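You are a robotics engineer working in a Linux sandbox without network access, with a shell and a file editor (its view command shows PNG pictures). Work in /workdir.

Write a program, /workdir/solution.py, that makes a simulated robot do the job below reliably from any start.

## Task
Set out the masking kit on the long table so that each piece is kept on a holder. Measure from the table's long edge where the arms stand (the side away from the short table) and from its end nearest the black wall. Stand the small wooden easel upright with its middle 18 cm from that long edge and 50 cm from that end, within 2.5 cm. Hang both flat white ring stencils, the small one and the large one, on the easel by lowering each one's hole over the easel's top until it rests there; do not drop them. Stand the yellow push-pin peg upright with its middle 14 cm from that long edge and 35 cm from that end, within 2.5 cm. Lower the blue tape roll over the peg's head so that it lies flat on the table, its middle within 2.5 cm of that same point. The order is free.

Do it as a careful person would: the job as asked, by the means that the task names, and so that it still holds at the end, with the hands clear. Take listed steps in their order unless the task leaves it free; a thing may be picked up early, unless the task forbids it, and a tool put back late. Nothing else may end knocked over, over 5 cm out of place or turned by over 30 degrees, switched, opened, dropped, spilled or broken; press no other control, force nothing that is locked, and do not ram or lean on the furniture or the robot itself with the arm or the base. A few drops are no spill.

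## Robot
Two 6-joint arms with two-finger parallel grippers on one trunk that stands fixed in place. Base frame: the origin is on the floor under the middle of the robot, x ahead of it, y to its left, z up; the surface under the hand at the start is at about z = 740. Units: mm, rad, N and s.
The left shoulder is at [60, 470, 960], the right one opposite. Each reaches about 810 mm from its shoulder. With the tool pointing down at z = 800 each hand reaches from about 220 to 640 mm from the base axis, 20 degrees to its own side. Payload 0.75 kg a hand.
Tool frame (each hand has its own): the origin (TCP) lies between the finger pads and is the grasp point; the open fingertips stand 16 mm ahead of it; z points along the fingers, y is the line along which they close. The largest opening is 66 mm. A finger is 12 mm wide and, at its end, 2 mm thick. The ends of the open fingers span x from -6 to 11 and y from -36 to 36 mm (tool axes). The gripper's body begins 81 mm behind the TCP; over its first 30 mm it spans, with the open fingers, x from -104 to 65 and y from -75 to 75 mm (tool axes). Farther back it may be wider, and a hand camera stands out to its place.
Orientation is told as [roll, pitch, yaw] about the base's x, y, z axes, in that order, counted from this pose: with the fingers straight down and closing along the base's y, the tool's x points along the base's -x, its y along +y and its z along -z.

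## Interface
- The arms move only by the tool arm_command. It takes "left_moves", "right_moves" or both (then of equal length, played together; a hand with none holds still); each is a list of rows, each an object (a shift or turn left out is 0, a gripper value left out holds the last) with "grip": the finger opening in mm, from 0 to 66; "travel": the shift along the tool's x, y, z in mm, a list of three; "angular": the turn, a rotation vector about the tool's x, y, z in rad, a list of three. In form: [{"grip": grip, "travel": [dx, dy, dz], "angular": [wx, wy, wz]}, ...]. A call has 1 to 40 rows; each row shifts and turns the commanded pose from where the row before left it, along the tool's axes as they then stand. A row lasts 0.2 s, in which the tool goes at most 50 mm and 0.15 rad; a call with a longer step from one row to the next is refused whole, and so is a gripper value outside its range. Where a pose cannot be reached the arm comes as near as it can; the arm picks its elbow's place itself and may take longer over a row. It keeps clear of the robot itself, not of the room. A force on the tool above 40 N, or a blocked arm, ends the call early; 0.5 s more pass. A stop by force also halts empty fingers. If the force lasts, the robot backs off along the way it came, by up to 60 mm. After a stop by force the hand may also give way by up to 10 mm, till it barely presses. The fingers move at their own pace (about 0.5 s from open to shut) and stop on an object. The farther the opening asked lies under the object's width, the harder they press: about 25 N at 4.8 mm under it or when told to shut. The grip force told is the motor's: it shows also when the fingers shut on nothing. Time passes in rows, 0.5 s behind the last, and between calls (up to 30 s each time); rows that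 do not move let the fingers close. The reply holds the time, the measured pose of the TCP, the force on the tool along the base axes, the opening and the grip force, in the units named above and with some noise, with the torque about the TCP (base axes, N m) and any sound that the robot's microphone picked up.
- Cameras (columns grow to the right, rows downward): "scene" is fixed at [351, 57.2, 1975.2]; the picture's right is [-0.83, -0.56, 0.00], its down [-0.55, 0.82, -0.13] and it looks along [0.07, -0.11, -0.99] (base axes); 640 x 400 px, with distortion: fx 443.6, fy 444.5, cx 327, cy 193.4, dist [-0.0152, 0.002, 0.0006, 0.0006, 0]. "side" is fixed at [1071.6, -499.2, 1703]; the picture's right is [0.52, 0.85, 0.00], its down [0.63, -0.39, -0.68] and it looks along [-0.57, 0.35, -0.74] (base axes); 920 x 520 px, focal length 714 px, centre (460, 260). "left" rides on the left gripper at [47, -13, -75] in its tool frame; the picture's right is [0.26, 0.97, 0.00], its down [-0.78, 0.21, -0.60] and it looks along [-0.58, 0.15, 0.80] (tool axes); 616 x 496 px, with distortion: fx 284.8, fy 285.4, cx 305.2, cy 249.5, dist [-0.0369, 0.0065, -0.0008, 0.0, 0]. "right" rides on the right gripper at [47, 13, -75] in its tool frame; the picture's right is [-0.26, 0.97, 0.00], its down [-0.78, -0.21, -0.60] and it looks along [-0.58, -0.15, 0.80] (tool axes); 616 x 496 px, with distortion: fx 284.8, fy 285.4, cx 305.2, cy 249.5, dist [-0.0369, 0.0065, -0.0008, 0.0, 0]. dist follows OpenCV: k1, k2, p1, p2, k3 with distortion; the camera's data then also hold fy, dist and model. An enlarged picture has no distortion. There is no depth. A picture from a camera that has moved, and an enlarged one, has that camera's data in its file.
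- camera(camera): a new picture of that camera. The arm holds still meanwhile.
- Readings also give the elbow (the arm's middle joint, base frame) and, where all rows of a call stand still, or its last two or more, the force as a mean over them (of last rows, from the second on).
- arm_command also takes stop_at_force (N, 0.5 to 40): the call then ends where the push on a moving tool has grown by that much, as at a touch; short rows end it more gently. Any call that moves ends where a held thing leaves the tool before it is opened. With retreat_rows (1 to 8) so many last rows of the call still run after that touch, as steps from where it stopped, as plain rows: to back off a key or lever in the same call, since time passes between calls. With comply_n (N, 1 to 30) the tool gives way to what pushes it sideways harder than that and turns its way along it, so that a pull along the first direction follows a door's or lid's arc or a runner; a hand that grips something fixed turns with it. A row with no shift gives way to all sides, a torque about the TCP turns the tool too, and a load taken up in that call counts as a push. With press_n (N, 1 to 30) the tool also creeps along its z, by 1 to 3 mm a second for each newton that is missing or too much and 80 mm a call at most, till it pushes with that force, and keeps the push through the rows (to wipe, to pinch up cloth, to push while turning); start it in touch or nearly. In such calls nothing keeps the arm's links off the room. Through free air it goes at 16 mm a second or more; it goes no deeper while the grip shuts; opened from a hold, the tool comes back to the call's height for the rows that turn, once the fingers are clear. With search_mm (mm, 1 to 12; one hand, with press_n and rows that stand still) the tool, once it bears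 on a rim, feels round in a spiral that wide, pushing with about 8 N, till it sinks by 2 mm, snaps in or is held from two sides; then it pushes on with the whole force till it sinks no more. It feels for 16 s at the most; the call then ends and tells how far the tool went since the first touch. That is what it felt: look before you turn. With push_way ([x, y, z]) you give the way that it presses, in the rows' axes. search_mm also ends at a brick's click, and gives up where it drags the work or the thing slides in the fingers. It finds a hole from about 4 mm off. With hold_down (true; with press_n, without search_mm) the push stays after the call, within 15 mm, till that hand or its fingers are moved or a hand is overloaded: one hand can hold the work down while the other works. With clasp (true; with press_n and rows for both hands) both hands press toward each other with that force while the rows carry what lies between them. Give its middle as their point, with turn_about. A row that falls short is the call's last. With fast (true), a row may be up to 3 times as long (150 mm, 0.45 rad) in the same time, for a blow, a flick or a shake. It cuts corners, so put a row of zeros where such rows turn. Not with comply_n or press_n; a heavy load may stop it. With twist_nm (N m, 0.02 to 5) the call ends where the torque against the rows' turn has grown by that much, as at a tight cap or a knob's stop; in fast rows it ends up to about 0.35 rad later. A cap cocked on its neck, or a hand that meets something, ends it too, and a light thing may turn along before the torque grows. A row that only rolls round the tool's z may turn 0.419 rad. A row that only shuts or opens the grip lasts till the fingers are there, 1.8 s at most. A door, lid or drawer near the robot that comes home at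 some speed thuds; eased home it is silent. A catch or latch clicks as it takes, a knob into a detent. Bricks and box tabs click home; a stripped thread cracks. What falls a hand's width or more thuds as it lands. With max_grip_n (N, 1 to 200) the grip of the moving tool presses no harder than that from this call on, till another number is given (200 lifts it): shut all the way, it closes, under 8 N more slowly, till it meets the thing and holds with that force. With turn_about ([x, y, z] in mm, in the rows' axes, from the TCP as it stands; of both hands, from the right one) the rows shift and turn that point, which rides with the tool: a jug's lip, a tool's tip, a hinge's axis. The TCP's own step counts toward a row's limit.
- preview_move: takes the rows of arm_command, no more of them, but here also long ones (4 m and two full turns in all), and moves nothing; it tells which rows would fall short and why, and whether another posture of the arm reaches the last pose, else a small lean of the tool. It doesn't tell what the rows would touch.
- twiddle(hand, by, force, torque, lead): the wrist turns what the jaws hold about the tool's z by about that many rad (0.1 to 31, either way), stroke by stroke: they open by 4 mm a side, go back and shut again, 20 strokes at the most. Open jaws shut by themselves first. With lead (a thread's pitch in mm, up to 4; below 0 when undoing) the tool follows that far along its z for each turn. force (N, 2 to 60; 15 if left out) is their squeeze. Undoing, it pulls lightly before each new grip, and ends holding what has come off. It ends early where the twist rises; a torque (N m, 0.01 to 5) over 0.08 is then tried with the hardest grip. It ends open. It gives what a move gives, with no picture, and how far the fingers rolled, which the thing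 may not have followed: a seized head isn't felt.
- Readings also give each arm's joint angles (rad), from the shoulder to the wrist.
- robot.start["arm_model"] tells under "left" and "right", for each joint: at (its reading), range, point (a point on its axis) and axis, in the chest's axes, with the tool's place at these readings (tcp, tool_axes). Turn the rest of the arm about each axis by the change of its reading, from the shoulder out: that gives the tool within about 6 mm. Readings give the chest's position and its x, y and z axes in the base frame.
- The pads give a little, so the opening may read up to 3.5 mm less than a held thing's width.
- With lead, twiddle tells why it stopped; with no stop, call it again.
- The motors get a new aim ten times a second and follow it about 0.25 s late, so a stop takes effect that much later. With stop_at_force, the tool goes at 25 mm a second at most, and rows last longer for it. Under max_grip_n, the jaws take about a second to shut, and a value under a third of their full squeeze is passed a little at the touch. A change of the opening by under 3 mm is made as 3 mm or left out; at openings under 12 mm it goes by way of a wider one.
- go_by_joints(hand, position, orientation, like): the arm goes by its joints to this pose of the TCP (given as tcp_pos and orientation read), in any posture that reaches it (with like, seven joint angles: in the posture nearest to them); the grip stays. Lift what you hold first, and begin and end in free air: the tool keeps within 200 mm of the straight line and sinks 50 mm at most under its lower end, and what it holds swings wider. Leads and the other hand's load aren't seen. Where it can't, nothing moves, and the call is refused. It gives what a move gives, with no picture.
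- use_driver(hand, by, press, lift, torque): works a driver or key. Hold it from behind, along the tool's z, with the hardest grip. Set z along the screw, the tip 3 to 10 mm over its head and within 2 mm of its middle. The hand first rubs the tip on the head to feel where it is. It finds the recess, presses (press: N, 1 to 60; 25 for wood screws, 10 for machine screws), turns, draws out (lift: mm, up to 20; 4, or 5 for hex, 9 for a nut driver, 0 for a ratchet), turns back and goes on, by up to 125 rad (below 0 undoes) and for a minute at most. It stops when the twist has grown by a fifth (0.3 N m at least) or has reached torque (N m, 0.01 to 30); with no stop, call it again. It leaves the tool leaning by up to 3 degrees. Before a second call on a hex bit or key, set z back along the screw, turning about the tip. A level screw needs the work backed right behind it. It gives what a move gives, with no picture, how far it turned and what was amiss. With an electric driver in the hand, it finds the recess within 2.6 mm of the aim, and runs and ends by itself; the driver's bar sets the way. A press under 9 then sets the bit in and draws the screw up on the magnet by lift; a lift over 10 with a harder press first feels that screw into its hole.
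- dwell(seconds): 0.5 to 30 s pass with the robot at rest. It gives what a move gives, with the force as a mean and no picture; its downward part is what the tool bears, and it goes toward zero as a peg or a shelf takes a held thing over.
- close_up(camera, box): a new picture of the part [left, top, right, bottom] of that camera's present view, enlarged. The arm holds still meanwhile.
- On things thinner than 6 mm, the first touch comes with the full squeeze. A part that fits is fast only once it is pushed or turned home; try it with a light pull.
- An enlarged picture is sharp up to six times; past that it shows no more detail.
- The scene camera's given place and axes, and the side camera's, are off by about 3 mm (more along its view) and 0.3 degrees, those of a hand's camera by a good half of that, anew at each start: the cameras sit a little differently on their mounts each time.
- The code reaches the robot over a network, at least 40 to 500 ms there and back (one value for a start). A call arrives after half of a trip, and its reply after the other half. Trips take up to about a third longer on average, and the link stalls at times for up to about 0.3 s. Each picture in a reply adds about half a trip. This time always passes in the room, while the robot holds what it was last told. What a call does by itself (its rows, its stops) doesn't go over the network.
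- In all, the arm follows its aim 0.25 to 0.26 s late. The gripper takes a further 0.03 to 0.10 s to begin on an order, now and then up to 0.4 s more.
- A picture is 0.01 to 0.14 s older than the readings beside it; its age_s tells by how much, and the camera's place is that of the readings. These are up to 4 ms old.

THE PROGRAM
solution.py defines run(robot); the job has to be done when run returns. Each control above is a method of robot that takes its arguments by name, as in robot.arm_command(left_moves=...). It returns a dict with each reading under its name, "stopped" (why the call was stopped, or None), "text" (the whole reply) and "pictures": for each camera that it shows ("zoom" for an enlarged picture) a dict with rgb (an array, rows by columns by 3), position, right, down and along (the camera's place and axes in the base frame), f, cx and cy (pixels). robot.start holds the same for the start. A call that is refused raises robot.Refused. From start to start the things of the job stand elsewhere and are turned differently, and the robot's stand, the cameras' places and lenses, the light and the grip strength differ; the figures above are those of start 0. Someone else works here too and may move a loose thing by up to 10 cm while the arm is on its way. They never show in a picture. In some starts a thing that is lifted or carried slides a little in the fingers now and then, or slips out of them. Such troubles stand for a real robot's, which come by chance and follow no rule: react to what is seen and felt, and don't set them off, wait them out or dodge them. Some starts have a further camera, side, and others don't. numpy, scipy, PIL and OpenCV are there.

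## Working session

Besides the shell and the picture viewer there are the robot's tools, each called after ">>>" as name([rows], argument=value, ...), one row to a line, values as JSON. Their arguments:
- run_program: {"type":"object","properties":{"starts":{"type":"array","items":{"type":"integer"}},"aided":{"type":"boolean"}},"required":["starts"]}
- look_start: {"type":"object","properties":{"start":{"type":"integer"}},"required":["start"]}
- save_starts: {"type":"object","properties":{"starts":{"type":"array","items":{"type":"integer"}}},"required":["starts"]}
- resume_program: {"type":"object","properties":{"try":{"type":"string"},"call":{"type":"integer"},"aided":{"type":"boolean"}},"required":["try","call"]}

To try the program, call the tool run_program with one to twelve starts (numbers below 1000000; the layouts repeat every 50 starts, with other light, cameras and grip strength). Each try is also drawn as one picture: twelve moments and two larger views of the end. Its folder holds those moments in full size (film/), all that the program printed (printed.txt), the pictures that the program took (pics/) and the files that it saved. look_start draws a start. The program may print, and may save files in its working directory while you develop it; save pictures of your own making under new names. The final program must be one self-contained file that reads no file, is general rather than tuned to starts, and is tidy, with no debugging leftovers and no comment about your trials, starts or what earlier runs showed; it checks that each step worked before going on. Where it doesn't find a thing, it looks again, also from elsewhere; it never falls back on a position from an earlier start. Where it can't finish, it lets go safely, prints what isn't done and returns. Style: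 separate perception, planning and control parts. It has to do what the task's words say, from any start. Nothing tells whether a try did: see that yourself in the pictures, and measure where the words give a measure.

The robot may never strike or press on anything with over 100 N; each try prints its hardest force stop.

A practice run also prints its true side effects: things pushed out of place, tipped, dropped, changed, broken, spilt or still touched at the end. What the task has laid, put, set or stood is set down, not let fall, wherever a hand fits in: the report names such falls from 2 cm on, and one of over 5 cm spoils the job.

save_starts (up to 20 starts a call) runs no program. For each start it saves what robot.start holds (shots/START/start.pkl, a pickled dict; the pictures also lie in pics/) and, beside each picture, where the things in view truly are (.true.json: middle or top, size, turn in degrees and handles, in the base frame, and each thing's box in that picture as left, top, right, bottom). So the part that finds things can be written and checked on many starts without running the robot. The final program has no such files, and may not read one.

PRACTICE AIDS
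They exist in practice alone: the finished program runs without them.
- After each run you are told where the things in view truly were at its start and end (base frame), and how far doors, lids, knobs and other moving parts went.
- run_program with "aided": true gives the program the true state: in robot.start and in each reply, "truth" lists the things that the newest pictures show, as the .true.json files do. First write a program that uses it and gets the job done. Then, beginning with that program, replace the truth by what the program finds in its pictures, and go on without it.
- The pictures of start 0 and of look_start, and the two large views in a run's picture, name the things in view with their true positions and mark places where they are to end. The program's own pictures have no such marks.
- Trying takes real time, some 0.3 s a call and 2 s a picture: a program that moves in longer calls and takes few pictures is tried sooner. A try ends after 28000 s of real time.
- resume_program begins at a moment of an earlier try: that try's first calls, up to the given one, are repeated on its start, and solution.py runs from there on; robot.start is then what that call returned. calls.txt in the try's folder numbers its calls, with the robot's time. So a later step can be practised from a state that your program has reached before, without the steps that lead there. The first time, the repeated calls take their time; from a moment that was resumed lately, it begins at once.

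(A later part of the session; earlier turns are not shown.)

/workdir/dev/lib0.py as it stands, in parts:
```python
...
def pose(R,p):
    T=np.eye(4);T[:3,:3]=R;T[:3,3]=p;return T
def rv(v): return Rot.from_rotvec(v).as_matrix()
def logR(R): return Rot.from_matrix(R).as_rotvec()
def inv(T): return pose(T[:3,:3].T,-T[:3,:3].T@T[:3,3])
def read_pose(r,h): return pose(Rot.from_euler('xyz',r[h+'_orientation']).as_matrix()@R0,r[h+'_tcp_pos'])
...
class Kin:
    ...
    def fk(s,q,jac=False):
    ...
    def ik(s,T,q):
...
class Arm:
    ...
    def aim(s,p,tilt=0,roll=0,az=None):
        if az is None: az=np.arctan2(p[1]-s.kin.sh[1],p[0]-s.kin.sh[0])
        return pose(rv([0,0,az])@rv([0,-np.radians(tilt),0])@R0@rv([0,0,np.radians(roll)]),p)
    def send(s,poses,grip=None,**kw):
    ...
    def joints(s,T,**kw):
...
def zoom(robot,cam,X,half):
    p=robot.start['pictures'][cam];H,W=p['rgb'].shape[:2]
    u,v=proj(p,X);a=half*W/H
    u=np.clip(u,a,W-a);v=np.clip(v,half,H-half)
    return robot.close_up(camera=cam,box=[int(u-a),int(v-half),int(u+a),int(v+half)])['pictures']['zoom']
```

>>> run_program(starts=[0,1,2])

```text
start 0: the program ran to its end; ended at 146 s after 75 calls; force stops 0; side effects: none; picture: runs/004_start0/film.png
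truly, at the start (base frame, mm): mini easel middle [559.0, 72.0, 810.0], turned 147.0 degrees; long table far end top [605.0, 5.0, 740.0], turned -90.0 degrees; circle stencil middle [260.0, 111.0, 742.0], turned 180.0 degrees; circle stencil middle [265.0, 260.0, 742.0], turned 180.0 degrees; canvas riser middle [609.0, -330.0, 755.0], turned 159.0 degrees; masking tape roll middle [465.0, -347.0, 752.0], turned 90.0 degrees
truly, at the end (base frame, mm): mini easel middle [559.0, 72.0, 810.0], turned 147.0 degrees; long table far end top [605.0, 5.0, 740.0], turned -90.0 degrees; circle stencil middle [260.0, 111.0, 742.0], turned 180.0 degrees; circle stencil middle [265.0, 260.0, 742.0], turned 180.0 degrees; canvas riser middle [609.0, -330.0, 755.0], turned 159.0 degrees; masking tape roll middle [465.0, -347.0, 752.0], turned 90.0 degrees; paint cup middle [560.0, 850.0, 783.0], turned -25.0 degrees
0.004  0.001 -0.002 -0.006] [0.73 0.56 1.06 0.   1.49 1.74] [-12.4, 12.6, -4.8]
left [-0.9 -1.4 -9.5] [-0.2 -0.3 -0.4] [ 0.003  0.023 -0.007  0.004  0.009  0.007] [ 0.52  0.26  1.77  0.    0.59 -2.79] [13.3, -8.2, -1.6]
left [-0.8  4.2  3.5] [-0.  -0.1 -0.6] [-0.001 -0.019  0.023 -0.006 -0.01   0.004] [ 1.06  0.38  1.44 -0.01  0.72 -2.79] [-8.4, 14.8, -2.7]
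left [-1.7  0.   4.8] [-0.6 -0.8 -0.4] [ 0.006 -0.008 -0.001 -0.007  0.009  0.003] [ 0.87  0.51  1.34 -0.01  0.87  2.79] [-12.0, 13.7, -1.8]
['stopped', 'text', 'taken', 'pictures'] taken
right [ 1.7 -2.2 -0.1] [ 0.3 -0.6  0.1] [-0.007 -0.006  0.013  0.004 -0.007 -0.002] [0.66 0.94 0.4  0.   1.36 1.74] [-21.9, -17.4, -5.6]
right [ 3.4  1.2 -7.6] [-0.4 -0.4 -0.6] [-0.002  0.026 -0.015 -0.01   0.008  0.016] [ 0.91  0.21  1.86 -0.01  0.53 -1.03] [10.7, 12.9, -0.9]
right [-1.8  1.1  0.1] [-0.2 -0.2 -0.5] [-0.002 -0.008  0.014  0.012 -0.011 -0.013] [ 0.3   0.44  1.35  0.01  1.19 -0.01] [-18.8, -6.1, -4.4]
right [-0.3 -0.7  2. ] [-0.2  0.   0.7] [-0.005 -0.006  0.     0.009  0.003 -0.01 ] [0.34 0.47 1.28 0.01 1.48 1.74] [-19.0, -7.2, -3.1]
right [ 1.8  0.1 -5.8] [-0.2 -0.1 -0.1] [-0.006  0.019 -0.003  0.011 -0.003  0.002] [ 0.35  0.    1.94  0.01  1.   -1.04] [14.5, 4.5, 1.3]
right [-2.7 -3.4  2. ] [-0.2  0.3  0. ] [-0.002 -0.012  0.009  0.003  0.011  0.002] [ 0.64  0.38  1.52  0.    0.65 -1.04] [-12.9, -10.1, -0.4]
right [-1.1  1.3  1.3] [-0.1 -0.7 -0.5] [-0.001 -0.006  0.008  0.009 -0.004 -0.01 ] [0.43 0.58 1.07 0.01 1.42 1.74] [-12.7, -4.6, -1.8]
right [-1.   2.4  1.4] [ 0.4 -1.  -0.5] [-0.001  0.009 -0.02   0.01   0.014  0.004] [ 0.33  0.97  0.4   0.01  1.8  -2.79] [-27.4, -8.1, -5.3]
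right [  2.4  -1.1 -17.1] [-0.2  0.2  0. ] [-0.006  0.046 -0.031  0.006  0.02  -0.006] [ 0.65  0.77  0.87  0.    1.33 -1.05] [25.9, 18.9, 1.4]
right [ 3.3 -1.6 -9.6] [-0.5  0.2  0.3] [-0.007  0.025 -0.011  0.004  0.009 -0.009] [0.76 0.29 1.62 0.   0.88 1.04] [14.3, 12.7, 0.7]
right [-2.1 -0.4  1.1] [-0.3 -0.3 -0.3] [-0.002 -0.011  0.015  0.009 -0.007 -0.013] [0.47 0.4  1.4  0.01 1.14 2.78] [-16.9, -7.8, -3.7]
right [ 2.9  0.4 -2.6] [ 0.2 -0.2  0.2] [-0.008  0.018 -0.01   0.006  0.002 -0.004] [ 0.57 -0.17  2.19  0.01  0.97  1.74] [11.2, 6.8, 0.1]
right [ 1.9 -3.4  3.5] [ 0.2 -0.2 -0.6] [-0.006 -0.004 -0.005 -0.002  0.014  0.003] [ 0.84  0.57  1.12 -0.    0.92 -1.04] [-14.2, -17.6, -5.3]
right [  2.    1.9 -12.9] [0.1 0.  0.8] [-0.002  0.03  -0.014  0.008  0.004 -0.004] [ 0.6   0.46  1.31  0.01  0.94 -1.05] [17.5, 12.5, -0.2]

start 1: the program ran to its end; ended at 152 s after 75 calls; force stops 0; side effects: none; picture: runs/004_start1/film.png
truly, at the start (base frame, mm): mini easel middle [606.0, 126.0, 810.0], turned -159.0 degrees; long table far end top [705.0, 5.0, 740.0], turned -90.0 degrees; circle stencil middle [360.0, 111.0, 742.0], turned 180.0 degrees; circle stencil middle [365.0, 260.0, 742.0], turned 180.0 degrees; canvas riser middle [552.0, -265.0, 755.0], turned -111.0 degrees; masking tape roll middle [412.0, -369.0, 752.0], turned -47.0 degrees; paint cup middle [660.0, 850.0, 783.0], turned -25.0 degrees
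truly, at the end (base frame, mm): mini easel middle [606.0, 126.0, 810.0], turned -159.0 degrees; long table far end top [705.0, 5.0, 740.0], turned -90.0 degrees; circle stencil middle [360.0, 111.0, 742.0], turned 180.0 degrees; circle stencil middle [365.0, 260.0, 742.0], turned 180.0 degrees; canvas riser middle [552.0, -265.0, 755.0], turned -111.0 degrees; masking tape roll middle [412.0, -369.0, 752.0], turned -47.0 degrees
  -0.018 -0.001 -0.   ] [ 0.74  0.57  1.07 -0.02  1.49  1.74] [-16.9, 15.6, -5.8]
left [ -0.7   0.2 -18.2] [-0.3  0.   0.3] [ 0.007  0.04  -0.01  -0.03   0.015  0.023] [ 0.52  0.28  1.77 -0.03  0.59 -2.77] [15.7, -10.3, -2.8]
left [ 0.7  4.2 -9.4] [0.  0.6 0. ] [ 0.002  0.005  0.016 -0.03  -0.     0.016] [ 1.06  0.41  1.43 -0.03  0.73 -2.78] [-8.9, 15.5, -2.8]
left [-2.7  1.6 -6.5] [0.5 1.  0.3] [ 0.006  0.002  0.014 -0.023 -0.002  0.003] [ 0.87  0.52  1.35 -0.02  0.86  2.79] [-10.8, 11.7, -0.1]
['stopped', 'text', 'taken', 'pictures'] taken
right [ 1.4 -0.9  1. ] [ 0.3  0.5 -0.1] [-0.005  0.041 -0.085  0.009  0.048  0.001] [0.66 0.98 0.32 0.01 1.41 1.74] [-17.5, -13.3, -3.7]
right [ 2.  -0.7 -9.4] [0.  0.8 0.6] [-0.006  0.025 -0.011  0.014  0.009 -0.009] [ 0.9   0.2   1.86  0.01  0.53 -1.06] [11.7, 14.0, -0.6]
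right [-2.9  1.7  0.1] [-0.2  0.7 -0.2] [ 0.    -0.004  0.006  0.016  0.003 -0.013] [ 0.3   0.44  1.35  0.02  1.2  -0.01] [-21.2, -5.7, -4.7]
right [-1.4 -0.7  0.7] [0.3 0.2 0.1] [-0.006 -0.006  0.007  0.013 -0.002 -0.011] [0.34 0.47 1.28 0.01 1.47 1.73] [-18.0, -6.6, -4.8]
right [ 1.1  1.  -7.2] [-0.1  0.3  0.6] [-0.004  0.024 -0.009  0.015  0.006 -0.001] [ 0.35  0.01  1.94  0.01  1.   -1.05] [15.1, 5.7, 1.3]
right [-1.6 -4.6  2.1] [-0.1  0.6  0.2] [-0.005 -0.009  0.002  0.006  0.019 -0.002] [ 0.64  0.38  1.52  0.    0.66 -1.05] [-14.4, -10.8, -0.9]
right [-2.5  1.4  0.2] [ 0.4 -0.2  0.3] [-0.    -0.006  0.009  0.011 -0.003 -0.011] [0.43 0.58 1.08 0.01 1.42 1.73] [-23.1, -9.7, -5.9]
right [-0.8  2.6 -0.5] [ 0.2  0.1 -0. ] [-0.     0.016 -0.029  0.014  0.017  0.009] [ 0.33  0.97  0.4   0.01  1.8  -2.78] [-29.0, -9.6, -6.9]
right [ -0.1  -1.7 -19.9] [-0.3  0.3  0.4] [-0.005  0.041 -0.014  0.01   0.014 -0.008] [ 0.65  0.77  0.89  0.01  1.32 -1.06] [26.9, 20.1, 2.0]
right [  1.6  -0.4 -10.7] [-0.4  0.3 -0.5] [-0.005  0.028 -0.009  0.009  0.007 -0.014] [0.76 0.3  1.63 0.01 0.87 1.03] [15.1, 12.8, 0.9]
right [-2.6  0.6  1.5] [-0.3  0.7 -0.1] [ 0.001 -0.01   0.011  0.012 -0.005 -0.014] [0.47 0.4  1.4  0.01 1.14 2.78] [-19.6, -9.4, -5.5]
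right [ 3.4  0.9 -2.5] [-0.2  0.1  0.2] [-0.01   0.022 -0.015  0.013  0.006 -0.004] [ 0.57 -0.17  2.19  0.01  0.98  1.74] [12.9, 7.8, 1.1]
right [-1.6 -4.2 -0.9] [-0.4  0.5  0.1] [-0.002 -0.012  0.02   0.003 -0.002  0.007] [ 0.85  0.56  1.15  0.    0.9  -1.04] [-14.1, -17.6, -3.0]
right [ -1.2   4.  -15.6] [-0.2  0.8 -0.1] [ 0.006  0.03  -0.003  0.008 -0.004 -0.002] [ 0.61  0.46  1.32  0.01  0.93 -1.05] [19.0, 13.5, -0.1]

start 2: the program ran to its end; ended at 175 s after 75 calls; force stops 0; side effects: none; picture: runs/004_start2/film.png
truly, at the start (base frame, mm): mini easel middle [447.0, 189.0, 810.0], turned -75.0 degrees; long table far end top [605.0, 55.0, 740.0], turned -90.0 degrees; circle stencil middle [260.0, 161.0, 742.0], turned 180.0 degrees; circle stencil middle [265.0, 310.0, 742.0], turned 180.0 degrees; canvas riser middle [528.0, 8.0, 755.0], turned -179.0 degrees; masking tape roll middle [280.0, -120.0, 752.0], turned -52.0 degrees
truly, at the end (base frame, mm): mini easel middle [447.0, 189.0, 810.0], turned -75.0 degrees; long table far end top [605.0, 55.0, 740.0], turned -90.0 degrees; circle stencil middle [260.0, 161.0, 742.0], turned 180.0 degrees; circle stencil middle [265.0, 310.0, 742.0], turned 180.0 degrees; canvas riser middle [528.0, 8.0, 755.0], turned -179.0 degrees; masking tape roll middle [280.0, -120.0, 752.0], turned -52.0 degrees
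2  0.002 -0.01   0.001 -0.007] [ 0.74  0.56  1.06 -0.01  1.49  1.74] [-16.6, 15.3, -5.4]
left [ -0.1  -0.8 -10.5] [ 0.   0.3 -0.3] [ 0.003  0.025 -0.005 -0.008  0.004  0.001] [ 0.52  0.27  1.77 -0.01  0.58 -2.79] [14.5, -10.1, -1.6]
left [ 0.1  4.  -3.2] [-0.   0.5 -1.3] [-0.    -0.004  0.017 -0.016 -0.002  0.009] [ 1.06  0.4   1.44 -0.02  0.73 -2.78] [-8.9, 14.8, -2.9]
left [-2.   2.   0.1] [ 0.3  0.2 -0.4] [ 0.003 -0.007  0.011 -0.014  0.001 -0.006] [ 0.86  0.51  1.35 -0.01  0.87  2.79] [-13.2, 13.9, -2.2]
['stopped', 'text', 'taken', 'pictures'] taken
right [-1.8  0.4  2.9] [-0.4 -0.   0.4] [ 0.001 -0.012  0.012  0.006 -0.    -0.002] [0.67 0.94 0.4  0.01 1.37 1.74] [-23.5, -17.9, -6.0]
right [ 2.3 -0.3 -6.9] [ 0.2 -0.4 -0.3] [-0.006  0.019 -0.006  0.004  0.003  0.001] [ 0.9   0.2   1.87  0.    0.52 -1.04] [12.4, 14.3, -0.5]
right [-3.7  1.2  3.2] [-0.3 -0.1 -0.1] [-0.001 -0.019  0.021  0.016 -0.009 -0.015] [ 0.3   0.42  1.36  0.02  1.19 -0.02] [-19.7, -5.5, -4.9]
right [-1.  -1.6  2.4] [-0.1 -0.3  0.5] [-0.009 -0.012  0.01   0.013 -0.003 -0.018] [0.34 0.46 1.29 0.01 1.47 1.73] [-19.6, -6.8, -5.7]
right [ 0.4  0.6 -4.7] [0.1 0.2 0.7] [-0.006  0.012 -0.001  0.018 -0.002 -0.011] [ 0.35 -0.    1.94  0.02  1.   -1.06] [14.5, 5.1, 2.1]
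right [-4.1 -4.1  2.6] [ 0.2 -0.1  0.1] [-0.004 -0.017  0.015  0.01   0.011 -0.004] [ 0.64  0.38  1.53  0.01  0.65 -1.05] [-14.6, -9.5, -0.7]
right [-3.   1.5  2.6] [-0.   0.  -0.1] [ 0.001 -0.013  0.014  0.011 -0.004 -0.011] [0.43 0.57 1.08 0.01 1.42 1.73] [-23.7, -9.8, -6.0]
right [-0.9  2.5  2.3] [ 0.1 -0.6  0. ] [-0.001 -0.009  0.01   0.012 -0.006  0.009] [ 0.33  0.95  0.44  0.01  1.78 -2.78] [-28.9, -8.9, -6.2]
right [  1.4   0.2 -15. ] [-0.1 -0.1 -0.1] [-0.004  0.043 -0.033  0.01   0.023 -0.011] [ 0.65  0.77  0.87  0.01  1.33 -1.06] [23.5, 16.8, 1.2]
right [ 1.4 -0.8 -7.6] [-0.  -0.1  0.4] [-0.005  0.018 -0.006  0.006  0.006 -0.016] [0.76 0.29 1.63 0.01 0.87 1.03] [13.9, 13.0, 0.2]
right [-3.2  0.4  1.8] [0.2 0.5 0.3] [ 0.    -0.013  0.014  0.012 -0.007 -0.016] [0.47 0.4  1.4  0.01 1.14 2.78] [-18.1, -9.1, -4.5]
right [0.7 1.7 0.1] [-0.3 -0.5 -0.3] [-0.002  0.007 -0.007  0.008  0.006  0.003] [ 0.58 -0.18  2.19  0.01  0.98  1.75] [12.1, 6.7, 2.0]
right [-2.6 -3.7  3.6] [ 0.   0.1 -0.2] [-0.001 -0.018  0.018  0.001  0.003  0.005] [ 0.85  0.56  1.15  0.    0.91 -1.04] [-14.5, -16.8, -2.7]
right [ 1.2  3.6 -9.9] [0.5 0.1 0.4] [ 0.001  0.026 -0.012  0.008 -0.002 -0.005] [ 0.6   0.45  1.31  0.01  0.94 -1.05] [17.9, 12.7, -0.1]
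```

```bash
cd /workdir && ls runs/004_start0 && python3 -c "
import pickle,cv2,numpy as np
o=pickle.load(open('runs/004_start0/out.pkl','rb'))
rows=[]
for r,a,b,c in o['finger']:
    print(r['right_tcp_pos'],r['right_orientation'],r['right_finger_gap'])
    rows.append(np.hstack([cv2.resize(x['rgb'],(int(x['rgb'].shape[1]*450/x['rgb'].shape[0]),450)) for x in (a,c)]))
im=np.vstack(rows)
im=(255*(im/255.)**0.6).astype(np.uint8)
cv2.imwrite('viz/a.png',im[...,::-1])
ims=[cv2.resize(s[3]['rgb'],(308,248)) for s in o['shots']]
cv2.imwrite('viz/b.png',np.vstack([np.hstack(ims[i:i+5]) for i in (0,5,14,19)])[...,::-1])
"
```

```text
calls.txt
film
film.png
out.pkl
pics
printed.txt
solution.py
[451.0, -200.5, 941.0] [-0.013, 0.012, -0.554] 20.0
[450.4, -200.6, 941.4] [-0.012, -0.016, -2.128] 20.0
```

View /workdir/viz/a.png

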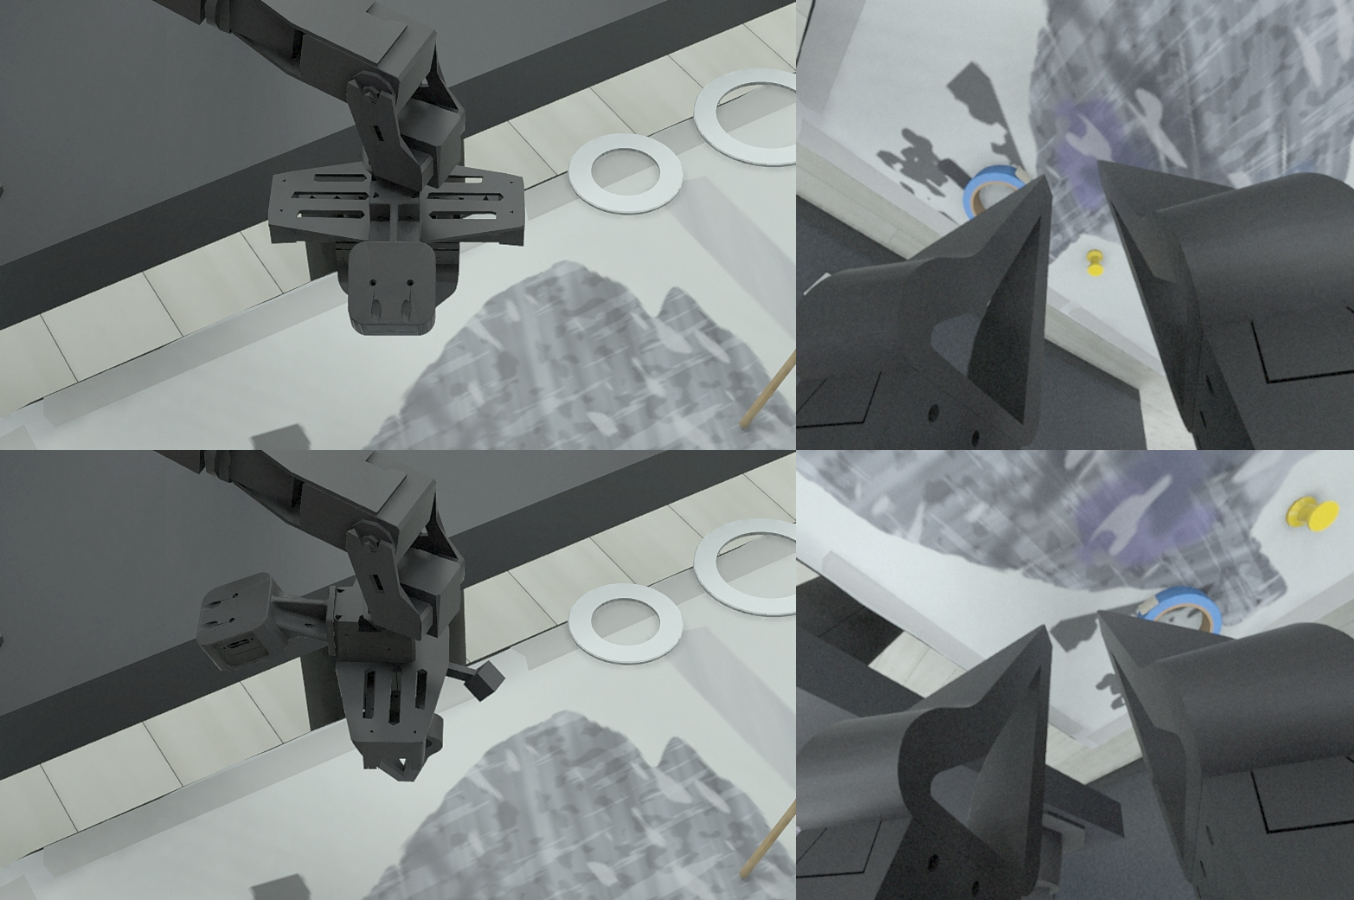

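View /workdir/viz/b.png

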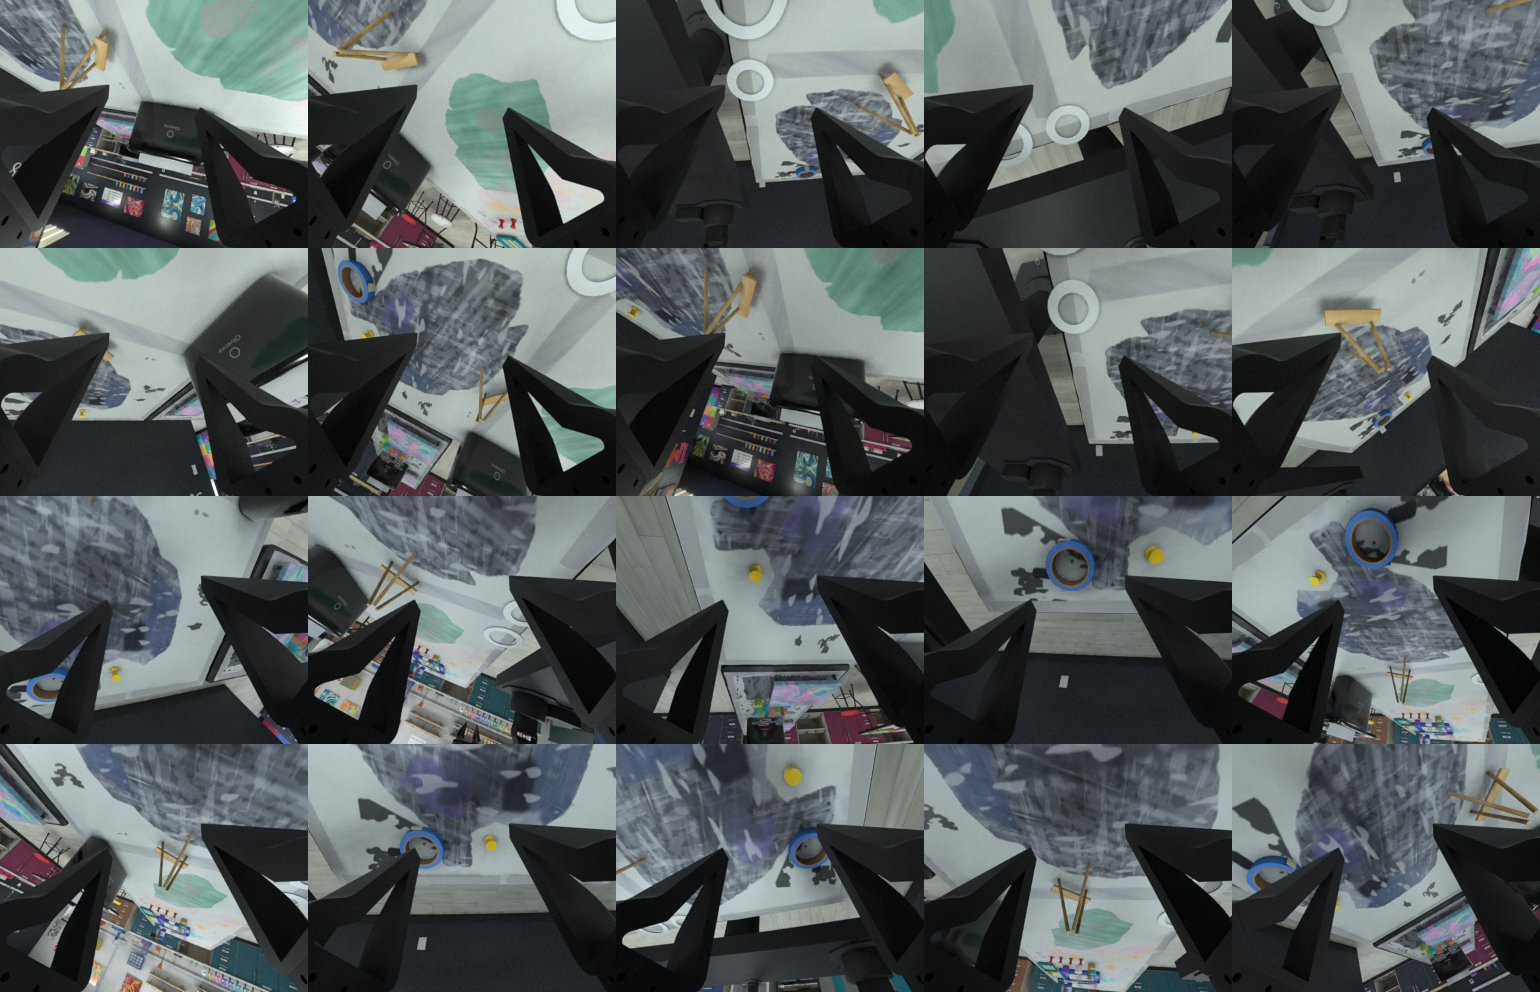

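```bash
cd /workdir && cat > dev/reg0.py <<'EOF'
import sys; sys.path.insert(0,'/workdir/dev')
from lib0 import *
from scipy.optimize import least_squares
ZT=740.
class Cam:
    def __init__(s,p,T=None):
        s.rgb=p['rgb'];s.K=np.array([[p['f'],0,p['cx']],[0,p.get('fy',p['f']),p['cy']],[0,0,1.]])
        s.dist=np.array(p.get('dist',np.zeros(5)),float)
        R=Rot.from_matrix(np.array([p['right'],p['down'],p['along']]).T).as_matrix()
        s.T=pose(R,p['position']) if T is None else T
    def proj(s,X,T=None):
        T=s.T if T is None else T
        c=(np.asarray(X,float)-T[:3,3])@T[:3,:3]
        z=np.maximum(c[...,2],1e-3);x=c[...,0]/z;y=c[...,1]/z
        r2=np.minimum(x*x+y*y,4);k1,k2,p1,p2,k3=s.dist
        g=1+r2*(k1+r2*k2)
        u=x*g+2*p1*x*y+p2*(r2+2*x*x);v=y*g+p1*(r2+2*y*y)+2*p2*x*y
        return np.stack([s.K[0,0]*u+s.K[0,2]-0.5,s.K[1,1]*v+s.K[1,2]-0.5],-1)
    def sample(s,img,X,T=None):
        uv=np.clip(s.proj(X,T),-99,9999).astype(np.float32)
        return cv2.remap(img,uv[...,0],uv[...,1],cv2.INTER_LINEAR,borderValue=0)
RES=1.5;X0,Y0=150,-600
def grid(x0=X0,x1=1100,y0=Y0,y1=700):
    x,y=np.meshgrid(np.arange(x0,x1,RES),np.arange(y0,y1,RES),indexing='ij')
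    return np.stack([x,y,np.full_like(x,ZT)],-1)
def ortho(pics):
    G=grid();acc=np.zeros(G.shape,np.float32);w=np.zeros(G.shape[:2],np.float32)
    for p in pics:
        c=Cam(p);m=np.zeros(c.rgb.shape[:2],np.float32);m[2:-2,2:-2]=1
        m=cv2.distanceTransform(m.astype(np.uint8),cv2.DIST_L1,3);m=np.minimum(m,15)
        ww=c.sample(m,G);acc+=c.sample(c.rgb.astype(np.float32),G)*ww[...,None];w+=ww
    return acc/np.maximum(w,1e-6)[...,None],w>0
def band(rgb,mask,s0=1.0,s1=6):
    g=np.log(rgb.mean(-1)+12).astype(np.float32);m=mask.astype(np.float32)
    f=lambda s:cv2.GaussianBlur(g*m,(0,0),s)/np.maximum(cv2.GaussianBlur(m,(0,0),s),1e-3)
    return (f(s0)-f(s1))*m
def register(c,M,Mmask,hmask,T,search=(36,8,3),dbg=False):
    G=grid();B=band(M,Mmask)
    img=cv2.GaussianBlur(c.rgb.astype(np.float32),(0,0),0.8)
    for S in search:
        H=c.sample(img,G,T);m=c.sample(hmask.astype(np.float32),G,T)>0.99
        d=G-T[:3,3];m&=(np.linalg.norm(d,axis=-1)<np.minimum(650,-d[...,2]*3.6))&Mmask
        A=band(H,m);h=14
        frac=cv2.blur(m.astype(np.float32),(2*h+1,2*h+1))
        ev=cv2.cornerMinEigenVal(A,2*h-7,3)*(frac>0.97)
        P=[];Q=[]
        mx=(ev==cv2.dilate(ev,np.ones((13,13))))&(ev>2e-6)
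        idx=np.argwhere(mx);idx=idx[np.argsort(-ev[mx])[:150]]
        for i,j in idx:
            if min(i,j)<h+S or i+h+S>=A.shape[0] or j+h+S>=A.shape[1]: continue
            r=cv2.matchTemplate(B[i-h-S:i+h+S+1,j-h-S:j+h+S+1],A[i-h:i+h+1,j-h:j+h+1],cv2.TM_CCOEFF_NORMED)
            a,b=np.unravel_index(r.argmax(),r.shape)
            if r[a,b]<0.55 or min(a,b)==0 or max(a,b)==2*S: continue
            da=0.5*(r[a+1,b]-r[a-1,b])/(2*r[a,b]-r[a+1,b]-r[a-1,b]+1e-9);db=0.5*(r[a,b+1]-r[a,b-1])/(2*r[a,b]-r[a,b+1]-r[a,b-1]+1e-9)
            P.append(G[i,j]);Q.append(G[i,j]+RES*np.array([a+da-S,b+db-S,0]))
        P=np.array(P);Q=np.array(Q)
        if len(P)<8: return None,0,0
        Hm,inl=cv2.findHomography(P[:,:2],Q[:,:2],cv2.RANSAC,3.0 if S>10 else 2.0)
        inl=inl.ravel()>0;P=P[inl];Q=Q[inl]
        rays=(P-T[:3,3])@T[:3,:3]
        def res(x):
            T2=T@pose(rv(x[:3]),x[3:]);d=rays@T2[:3,:3].T
            return (T2[:2,3]+d[:,:2]*((ZT-T2[2,3])/d[:,2:])-Q[:,:2]).ravel()
        o=least_squares(res,np.zeros(6),loss='soft_l1',f_scale=0.5,x_scale=[.01]*3+[1]*3)
        T=T@pose(rv(o.x[:3]),o.x[3:])
    return T,inl.sum(),np.sqrt(np.mean(o.fun**2))
if __name__=='__main__':
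  for run in sys.argv[1:]:
    o=pickle.load(open(f'/workdir/runs/{run}/out.pkl','rb'))
    M,Mm=ortho(o['map']);cv2.imwrite('/workdir/viz/a.png',M[...,::-1])
    ex=225+{'0':0,'1':100,'2':0}[run[-1]];ey=-460+{'0':0,'1':0,'2':50}[run[-1]]
    G=grid();Mm&=(G[...,0]>ex+3)&(G[...,1]>ey+3)&(G[...,0]<ex+750)
    hm={}
    for h in ('left','right'):
        st=np.array([s[3]['rgb'].mean(-1) for s in o['shots'] if s[0]==h])
        hm[h]=cv2.erode((np.percentile(st,90,axis=0)>70).astype(np.uint8),np.ones((9,9)))
    out=[]
    for h,cmd,r,p in o['shots']:
        c=Cam(p);t=time.time()
        T,n,e=register(c,M,Mm,hm[h],c.T)
        if T is None: print(h,'fail');continue
        Tr=read_pose(r,h);Tt=T@inv(c.T)@Tr
        q=np.array(r[h+'_joint angles'])[J];k=Kin(o['start'],h)
        F,Jm=k.fk(q,True);err=np.r_[Tt[:3,3]-Tr[:3,3],logR(Tt[:3,:3]@Tr[:3,:3].T)]
        print(h[0],n,round(e,2),'dp',err[:3].round(1),'dw',np.degrees(err[3:]).round(1),'tool',np.degrees(Tr[:3,:3].T@err[3:]).round(1),'dq',np.degrees(np.linalg.solve(Jm,err)).round(1),'q',q.round(1))
        out.append((h,q,Tr,Tt,n,cmd,r))
    pickle.dump((o['start'],out),open(f'/workdir/dev/cal_{run}.pkl','wb'))
EOF
python3 dev/reg0.py 004_start1 004_start0
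```

```text
l 79 0.41 dp [-10.1  13.3  -2.3] dw [ 1.2 -0.  -1.3] tool [-0.1  0.5  1.7] dq [-1.3 -2.1  2.9  2.1 -0.3 -4.8] q [ 0.4 -0.   2.2 -0.   0.3  0. ]
l 87 0.49 dp [-10.   12.7  -0.9] dw [ 0.7  0.1 -1.6] tool [-0.3  0.3  1.7] dq [-0.9 -2.4  3.2  0.5 -0.4 -2.8] q [ 0.6  0.1  1.9 -0.   0.8  1. ]
l 34 0.66 dp [-11.7  15.9   0.3] dw [ 0.9  0.1 -1.6] tool [0.4 0.6 1.7] dq [-0.1 -3.1  3.5 -0.4  0.3 -1.6] q [ 0.8 -0.1  2.  -0.   1.  -1. ]
l 17 0.58 dp [-13.4  15.7  -3. ] dw [ 0.1 -1.4 -1.3] tool [0.5 1.1 1.4] dq [ 0.4 -4.   7.  -1.1 -3.8 -0.4] q [ 0.9  0.3  1.6 -0.   1.  -2.8]
l 56 0.37 dp [-10.4  14.1  -1.9] dw [ 1.  -0.2 -1.5] tool [0.3 0.8 1.6] dq [ 0.3 -3.3  5.8 -0.6 -1.8 -1.1] q [ 1.   0.5  1.2 -0.   1.3 -1. ]
l 67 0.53 dp [-10.5  14.9  -1.4] dw [ 0.8  0.2 -1.5] tool [0.3 0.4 1.7] dq [-1.2 -2.9  5.1  0.2 -1.7 -2.8] q [ 0.3  0.5  1.2 -0.   1.1 -1. ]
l 86 0.36 dp [-10.2  12.4  -2.2] dw [ 0.7 -0.2 -1.6] tool [-0.4  0.2  1.7] dq [ 0.2 -3.3  5.9 -0.2 -2.1 -1.4] q [ 1.   0.5  1.1 -0.   1.2  1.1]
l 65 0.45 dp [-10.3  13.7  -2.6] dw [ 1.1 -0.2 -1.4] tool [-0.1  0.4  1.7] dq [-0.9 -2.3  3.6  0.7 -0.9 -3.1] q [ 0.5  0.2  1.9 -0.   0.5  0. ]
l 25 0.44 dp [-13.6  13.1  -1.8] dw [ 1.  -0.3 -1.4] tool [0.  1.1 1.3] dq [ 1.  -2.8  4.6 -0.9 -1.1 -0.1] q [ 1.   0.3  1.6 -0.   1.3 -1. ]
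l 79 0.47 dp [-8.4 15.4 -1.2] dw [ 1.3 -0.2 -1.3] tool [0.5 0.2 1.7] dq [-0.9 -2.6  4.5  0.2 -1.4 -2.6] q [ 0.6  0.5  1.4 -0.   0.7 -1.7]
l 68 0.64 dp [-9.7 12.   0.1] dw [ 0.2  0.4 -1.7] tool [-0.4  0.1  1.7] dq [-0.3 -3.4  5.8  0.1 -2.  -2. ] q [ 0.7  0.6  1.1 -0.   1.5  1.7]
l 73 0.57 dp [-8.4 15.1 -0.3] dw [ 1.1 -0.3 -1.3] tool [ 0.4 -0.1  1.7] dq [-1.1 -2.3  3.6  0.2 -1.  -2.8] q [ 0.5  0.3  1.8 -0.   0.6 -2.8]
l 27 0.15 dp [-8.9 12.8 -2.3] dw [ 1.  -1.2 -1.3] tool [ 0.6 -0.1  1.9] dq [ 0.4 -2.7  4.7 -1.3 -1.7 -0.5] q [ 1.1  0.4  1.4 -0.   0.7 -2.8]
l 43 0.55 dp [-10.2  13.4  -2. ] dw [ 0.5 -1.  -1.2] tool [0.6 0.1 1.6] dq [ 0.1 -3.3  6.2 -0.8 -3.1 -0.9] q [ 0.9  0.5  1.4 -0.   0.9  2.8]
r 83 0.29 dp [-8.2  9.4  3.8] dw [ 3.5  1.5 -4.3] tool [-0.7  1.7  5.4] dq [ 0.7 -4.7  8.9  1.3 -5.1  5.8] q [0.7 1.  0.3 0.  1.4 1.7]
r 57 0.43 dp [-10.5  12.6   6.4] dw [ 3.1  2.7 -4.8] tool [ 0.2 -1.2  6.2] dq [ 1.9 -0.3 -0.7 -0.2  0.1  8. ] q [ 0.9  0.2  1.9  0.   0.5 -1.1]
r 42 0.33 dp [-7.3 13.1  1.4] dw [ 2.4 -0.1 -5.2] tool [-1.4 -0.9  5.5] dq [ 1.2 -1.2  1.8  1.3 -1.5  6.1] q [ 0.3  0.4  1.3  0.   1.2 -0. ]
r 13 0.19 dp [-8.7  9.2  1.6] dw [ 1.8 -0.3 -5.1] tool [-0.6  2.1  4.9] dq [ 0.5 -1.8  2.7  2.1 -1.8  5.3] q [0.3 0.5 1.3 0.  1.5 1.7]
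r 87 0.38 dp [-8.9 14.3  1.8] dw [ 2.4  0.2 -5.4] tool [ 0.  -1.5  5.7] dq [ 2.  -1.2  1.2  1.1 -0.8  7.1] q [ 0.3  0.   1.9  0.   1.  -1. ]
r 64 0.38 dp [-8.9 12.1  4.9] dw [ 3.7  2.  -4.5] tool [ 0.1 -1.2  6.1] dq [ 1.5 -0.6  0.2  0.3 -0.3  7. ] q [ 0.6  0.4  1.5  0.   0.7 -1. ]
r 36 0.37 dp [-8.5  9.8  1.8] dw [ 2.2  0.1 -5. ] tool [-0.6  1.9  5.1] dq [ 0.7 -1.7  2.6  1.7 -1.8  5.6] q [0.4 0.6 1.1 0.  1.4 1.7]
r 60 0.31 dp [-10.   11.5   1.1] dw [ 1.4  0.  -4.8] tool [ 1.6 -0.1  4.7] dq [ 0.9 -6.6 12.8  1.6 -6.6  5.9] q [ 0.3  1.   0.4  0.   1.8 -2.8]
r 71 0.36 dp [-9.5 13.6  3.9] dw [ 2.4  1.  -5. ] tool [-0.2 -1.7  5.3] dq [ 1.1 -0.6  0.4  1.5 -0.5  6.1] q [ 0.6  0.8  0.9  0.   1.3 -1.1]
r 78 0.27 dp [-7.6 11.8  3.2] dw [ 3.   1.5 -5.1] tool [-1.5  0.6  5.9] dq [ 1.3 -0.2 -0.   1.1 -0.7  6.3] q [0.8 0.3 1.6 0.  0.9 1. ]
r 42 0.44 dp [-9.7 10.9  1.5] dw [ 2.5  0.5 -5.1] tool [1.  1.2 5.5] dq [ 1.1 -1.3  1.9  1.3 -1.3  6. ] q [0.5 0.4 1.4 0.  1.1 2.8]
r 14 0.47 dp [-9.7 10.1 -0.1] dw [ 2.5  0.1 -5.3] tool [-1.   1.6  5.6] dq [ 1.8 -1.3  1.5  1.4 -1.5  6.6] q [ 0.6 -0.2  2.2  0.   1.   1.7]
r 55 0.83 dp [-11.3  11.7   6.9] dw [ 3.2  2.4 -4.6] tool [ 0.1 -1.4  5.9] dq [ 1.4 -0.4 -0.3  0.6 -0.1  6.8] q [ 0.8  0.6  1.2  0.   0.9 -1. ]
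r 64 0.34 dp [-8.6 12.4  4.5] dw [ 3.4  1.5 -4.7] tool [-0.  -1.5  5.8] dq [ 1.3 -0.6  0.3  1.  -0.4  6.4] q [ 0.6  0.5  1.3  0.   0.9 -1. ]
l 71 0.4 dp [ 7.1  0.2 -0.1] dw [-3.5  1.3  3.2] tool [ 0.9 -0.3 -4.8] dq [-1.2  1.  -1.   5.5 -0.3 -1.4] q [ 0.5 -0.   2.2  0.   0.3 -0. ]
l 65 0.44 dp [ 4.4 -9.   2. ] dw [-4.2  2.   2. ] tool [ 2.4  2.8 -3.5] dq [-1.2  1.  -1.6  5.6 -0.1 -1.5] q [0.6 0.1 1.9 0.  0.8 1. ]
l 67 0.6 dp [ 1.3 -5.1  1.9] dw [-3.7  3.1  2. ] tool [ 1.6 -4.2 -2.7] dq [-2.4  0.3 -0.6  5.7 -0.4 -2.6] q [ 0.8 -0.1  2.  -0.   1.  -1. ]
l 40 0.37 dp [ 5.1 -5.8  2.8] dw [-4.   2.5  1.6] tool [-4.2 -0.1 -2.6] dq [-1.8  0.5 -1.1  5.2 -0.8 -1.9] q [ 0.9  0.3  1.6 -0.   1.  -2.8]
l 74 0.41 dp [ 2.6 -2.6  4.5] dw [-3.5  3.9  0.4] tool [ 1.9 -4.8 -1.2] dq [-2.2  0.1 -1.   5.6  0.1 -2.3] q [ 1.   0.5  1.2 -0.   1.3 -1.1]
l 43 0.4 dp [ 3.9 -2.7  0.9] dw [-4.6  1.2  0.8] tool [ 1.8 -3.9 -2.4] dq [-1.6  0.7 -1.3  5.3  0.2 -1.4] q [ 0.3  0.5  1.2  0.   1.1 -1. ]
l 102 0.34 dp [ 1.8 -7.1  6. ] dw [-3.4  3.9  0.4] tool [ 3.   3.8 -2. ] dq [-1.6  1.  -2.7  5.7  0.9 -1.7] q [ 1.   0.5  1.1 -0.   1.2  1. ]
l 62 0.51 dp [ 6.2 -1.6  1. ] dw [-3.8  1.7  2.5] tool [ 2.  -0.5 -4.4] dq [-1.4  0.8 -1.1  5.7 -0.2 -1.7] q [0.5 0.2 1.9 0.  0.5 0. ]
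l 55 0.51 dp [ 0.  -5.2  3.9] dw [-3.5  3.8  1.4] tool [ 2.  -4.9 -1.2] dq [-2.1  0.1 -0.9  5.3  0.1 -2.2] q [ 1.   0.2  1.6 -0.   1.3 -1. ]
l 83 0.47 dp [9.1 2.  2.5] dw [-3.9  1.9  1.8] tool [-1.  -2.6 -3.9] dq [-1.9  0.9 -1.8  5.7  0.4 -2.1] q [ 0.6  0.5  1.4 -0.   0.7 -1.7]
l 95 0.49 dp [  4.6 -11.    4.1] dw [-4.7  3.3  0.3] tool [-0.3  5.7 -0.5] dq [-1.6  2.  -4.2  5.7  1.5 -1.6] q [0.7 0.6 1.1 0.  1.5 1.7]
l 89 0.48 dp [11.2  0.4  2.9] dw [-4.   1.5  2.5] tool [-2.5 -0.2 -4.3] dq [-2.   1.1 -2.   6.3  0.3 -2.7] q [ 0.5  0.3  1.8  0.   0.6 -2.8]
l 62 0.4 dp [13.2 -2.5  6.8] dw [-3.1  3.8  1.5] tool [-3.2 -0.3 -3.9] dq [-2.7  0.9 -2.5  7.   0.7 -3.6] q [ 1.1  0.4  1.4 -0.   0.7 -2.8]
l 67 0.63 dp [ 9.5 -6.   5.9] dw [-3.8  2.9  1.5] tool [-3.1  2.2 -3.2] dq [-1.9  1.3 -3.   5.8  0.8 -2.2] q [ 0.9  0.5  1.3 -0.   0.9  2.8]
r 65 0.4 dp [  6.2 -12.7  -2.3] dw [-1.1  1.   1.3] tool [ 1.5  0.  -1.3] dq [-1.5  1.5 -2.9  0.9  2.8 -2.8] q [0.7 0.9 0.4 0.  1.4 1.7]
r 63 0.45 dp [  9.7 -11.3  -2.2] dw [-1.3  0.6  0.9] tool [-1.3  0.5 -0.9] dq [-2.3  0.2 -0.3  2.8  1.5 -5.3] q [ 0.9  0.2  1.9 -0.   0.5 -1. ]
r 47 0.41 dp [  7.9 -12.5   0.5] dw [-0.3  1.5  1.3] tool [-0.4  1.5 -1.2] dq [-1.9  1.7 -3.   0.7  2.8 -3.4] q [ 0.3  0.4  1.4  0.   1.2 -0. ]
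r 21 0.71 dp [  5.9 -10.2   1.9] dw [-0.4  1.7  1.3] tool [ 1.8 -0.3 -1.3] dq [-1.4  1.7 -3.  -0.1  3.1 -2.7] q [0.3 0.5 1.3 0.  1.5 1.7]
r 84 0.41 dp [  7.4 -11.6  -0.3] dw [-0.3  1.4  1.1] tool [-1.4  0.4 -1.1] dq [-2.5  1.3 -1.8  1.1  1.9 -4.1] q [ 0.3  0.   1.9  0.   1.  -1. ]
r 61 0.57 dp [  9.6 -11.2  -0.8] dw [-1.3  1.1  1. ] tool [-1.6  0.7 -1. ] dq [-2.   0.9 -2.   2.1  2.7 -4.3] q [ 0.6  0.4  1.5  0.   0.6 -1. ]
r 36 0.27 dp [  4.7 -11.6   0.1] dw [-0.5  1.3  1.3] tool [ 1.4 -0.  -1.3] dq [-1.5  1.1 -1.9  0.3  2.3 -2.8] q [0.4 0.6 1.1 0.  1.4 1.7]
r 57 0.38 dp [  5.2 -10.6   0.4] dw [0.  1.5 1.5] tool [-0.1 -1.5 -1.5] dq [ -1.3   6.  -11.8   0.4   7.3  -2.6] q [ 0.3  1.   0.4  0.   1.8 -2.8]
r 69 0.43 dp [  8.5 -11.5  -0.4] dw [-0.7  1.3  1.3] tool [-1.5  0.4 -1.2] dq [-1.7  1.5 -2.9  0.7  2.9 -3. ] q [ 0.6  0.8  0.9  0.   1.3 -1.1]
r 81 0.35 dp [  7.1 -12.9  -1.5] dw [-1.1  1.   1.1] tool [ 1.2  1.  -1.1] dq [-2.   0.2 -0.3  1.2  1.6 -3.7] q [0.8 0.3 1.6 0.  0.9 1. ]
r 52 0.26 dp [  5.1 -10.7  -0.1] dw [-0.6  1.2  1.2] tool [ 0.8 -1.2 -1.2] dq [-1.6  0.8 -1.5  0.7  2.  -3. ] q [0.5 0.4 1.4 0.  1.1 2.8]
r 26 0.45 dp [  4.  -11.   -0.6] dw [-0.9  1.2  1. ] tool [ 1.5 -0.2 -1. ] dq [-2.4  0.5 -0.5  0.4  1.6 -3.6] q [ 0.6 -0.2  2.2  0.   1.   1.7]
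r 64 0.65 dp [  9.8 -11.2  -1.9] dw [-1.3  0.8  1.1] tool [-1.4  0.5 -1.1] dq [-1.8  0.6 -1.1  1.5  2.  -3.5] q [ 0.8  0.6  1.1 -0.   0.9 -1. ]
r 63 0.37 dp [  9.5 -11.2  -0.5] dw [-1.   1.2  1.2] tool [-1.5  0.5 -1.1] dq [-1.9  1.2 -2.4  1.3  2.7 -3.6] q [ 0.6  0.5  1.3  0.   0.9 -1.1][ WARN:0@1.675] global loadsave.cpp:1063 imwrite_ Unsupported depth image for selected encoder is fallbacked to CV_8U.
```

```bash
cd /workdir && python3 dev/reg0.py 004_start2 >/dev/null 2>&1; cat > dev/fit0.py <<'EOF'
import sys; sys.path.insert(0,'/workdir/dev')
from lib0 import *
from scipy.optimize import least_squares
np.set_printoptions(suppress=True,linewidth=200)
for run in sys.argv[1:]:
    start,D=pickle.load(open(f'/workdir/dev/cal_{run}.pkl','rb'))
    K={h:Kin(start,h) for h in ('left','right')}
    D=[d for d in D if d[4]>30]
    def model(x,h,q,Tr,cmd):
        k=K[h];i=6+(0 if h=='left' else 18)
        F,Jm=k.fk(q,True)
        grav=Jm[2]/500
        dq=x[i:i+6]+x[i+12:i+18]*grav
        return pose(np.eye(3),[500,0,740])@pose(rv(x[:3]),x[3:6])@pose(np.eye(3),[-500,0,-740])@k.fk(q+dq)@inv(F)@Tr@pose(rv(x[i+6:i+9]),x[i+9:i+12])
    arm=[.05]*6+[.003]*3+[2]*3+[.01]*6
    sig=np.array([.006]*3+[10,10,4]+arm+arm)
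    def res(x,pri=True):
        o=[]
        for h,q,Tr,Tt,n,cmd,r in D:
            T=model(x*sig,h,q,Tr,cmd);o+=list(Tt[:3,3]-T[:3,3])+list(200*logR(Tt[:3,:3]@T[:3,:3].T))
        return np.r_[o,x] if pri else np.array(o).reshape(-1,6)
    o=least_squares(res,np.zeros(len(sig)))
    x=o.x*sig;print(run,'map',np.degrees(x[:3]).round(2),x[3:6].round(1))
    for i in (6,24): print(' dq',np.degrees(x[i:i+6]).round(2),'cam',np.degrees(x[i+6:i+9]).round(2),x[i+9:i+12].round(1),'grav',np.degrees(x[i+12:i+18]).round(2))
    R=res(o.x,False);print(' rms',np.sqrt((R**2).mean(0)).round(2),'max',np.abs(R).max(0).round(1))
EOF
python3 dev/fit0.py 004_start0 004_start1 004_start2
```

```text
004_start0 map [-0.31  0.38  0.12] [ 5.3 -6.  -2.8]
 dq [-1.55 -1.14  0.23  5.09  0.11 -1.64] cam [0.   0.15 0.01] [ 2.5 -1.7  1.1] grav [ 0.   -0.2   0.08 -0.01  0.04  0.  ]
 dq [-0.78  0.15 -0.21  0.56  1.22 -2.01] cam [-0.04 -0.05 -0.01] [-0.1 -1.5 -0.5] grav [ 0.    0.23 -0.1  -0.01 -0.17  0.  ]
 rms [0.85 0.61 0.48 0.27 0.57 0.17] max [2.5 2.  1.2 0.6 2.2 0.4]
004_start1 map [ 0.36  0.25 -0.04] [-11.8  13.1  -1.2]
 dq [-0.22 -0.17  0.17 -0.05 -0.05 -1.75] cam [0.1  0.16 0.  ] [ 1.  -0.7  1.6] grav [ 0.    0.01 -0.11 -0.    0.24 -0.  ]
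 dq [-0.5  -0.25  0.18  1.23 -0.58  4.41] cam [-0.1   0.01  0.02] [-1.7  0.3 -2.2] grav [ 0.    0.02  0.33 -0.01 -0.15 -0.  ]
 rms [0.8  0.47 0.76 0.43 0.57 0.21] max [1.8 1.1 1.5 0.9 2.  0.7]
004_start2 map [ 0.02 -0.1   0.18] [10.3 -7.1  0.3]
 dq [-0.34 -0.29  0.29  0.45  0.44 -0.23] cam [0.   0.17 0.  ] [0.3 0.7 0.8] grav [-0.   -0.11 -0.11  0.    0.08  0.  ]
 dq [-1.14  0.21  0.27  3.01  0.22 -4.13] cam [ 0.02 -0.15 -0.01] [-1.8 -0.8  0.6] grav [-0.    0.09  0.27 -0.01  0.01  0.  ]
 rms [0.62 0.5  0.48 0.39 0.54 0.19] max [1.4 1.4 1.4 0.9 1.6 0.5]
```

```bash
cd /workdir && cat > dev/exp2.py <<'EOF'
def run(robot):
    A={h:Arm(robot,h) for h in ('left','right')}
    out={'start':robot.start,'finger':[],'hyst':[]}
    a=A['right'];a.joints(a.aim([200,-760,1050]))
    a=A['left']
    c=robot.start['pictures']['scene']['position']
    for roll,grip in ((180-8,20),(90,20),(172,66)):
        p=np.array([520,330,1000.]);v=p-c;v/=np.linalg.norm(v)
        az=np.arctan2(p[1]-470,p[0]-60);z=np.array([np.cos(az),np.sin(az),0]);z-=v*(z@v);z/=np.linalg.norm(z)
        R=np.array([v,np.cross(z,v),z]).T@rv([0,0,np.radians(roll)])
        a.joints(pose(R,p),grip=grip)
        out['finger'].append((a.log[-1][1],zoom(robot,'scene',p-60*z,65),robot.camera(camera='left')['pictures']['left']))
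    for p,t in (([520,130,950],20),([330,330,850],0)):
        a.joints(a.aim([p[0],p[1],1000],t));a.joints(a.aim(p,t))
        q0=a.kin.ik(a.cmd,a.q)
        for s in [0,.01,.02,.03,.04,.05,.04,.03,.02,.01,0,-.01,-.02,-.03,-.02,-.01,0,.01,.02]:
            q=q0+s*np.array([1,1,-1,1,1,1])
            a.send([a.kin.fk(q)])
            out['hyst'].append((s,q,a.log[-1][1]))
        r=robot.dwell(seconds=10);out['hyst'].append((s,q,r))
    pickle.dump(out,open('out.pkl','wb'))
EOF
cat dev/lib0.py dev/exp2.py > solution.py
```

```text
(no output)
```

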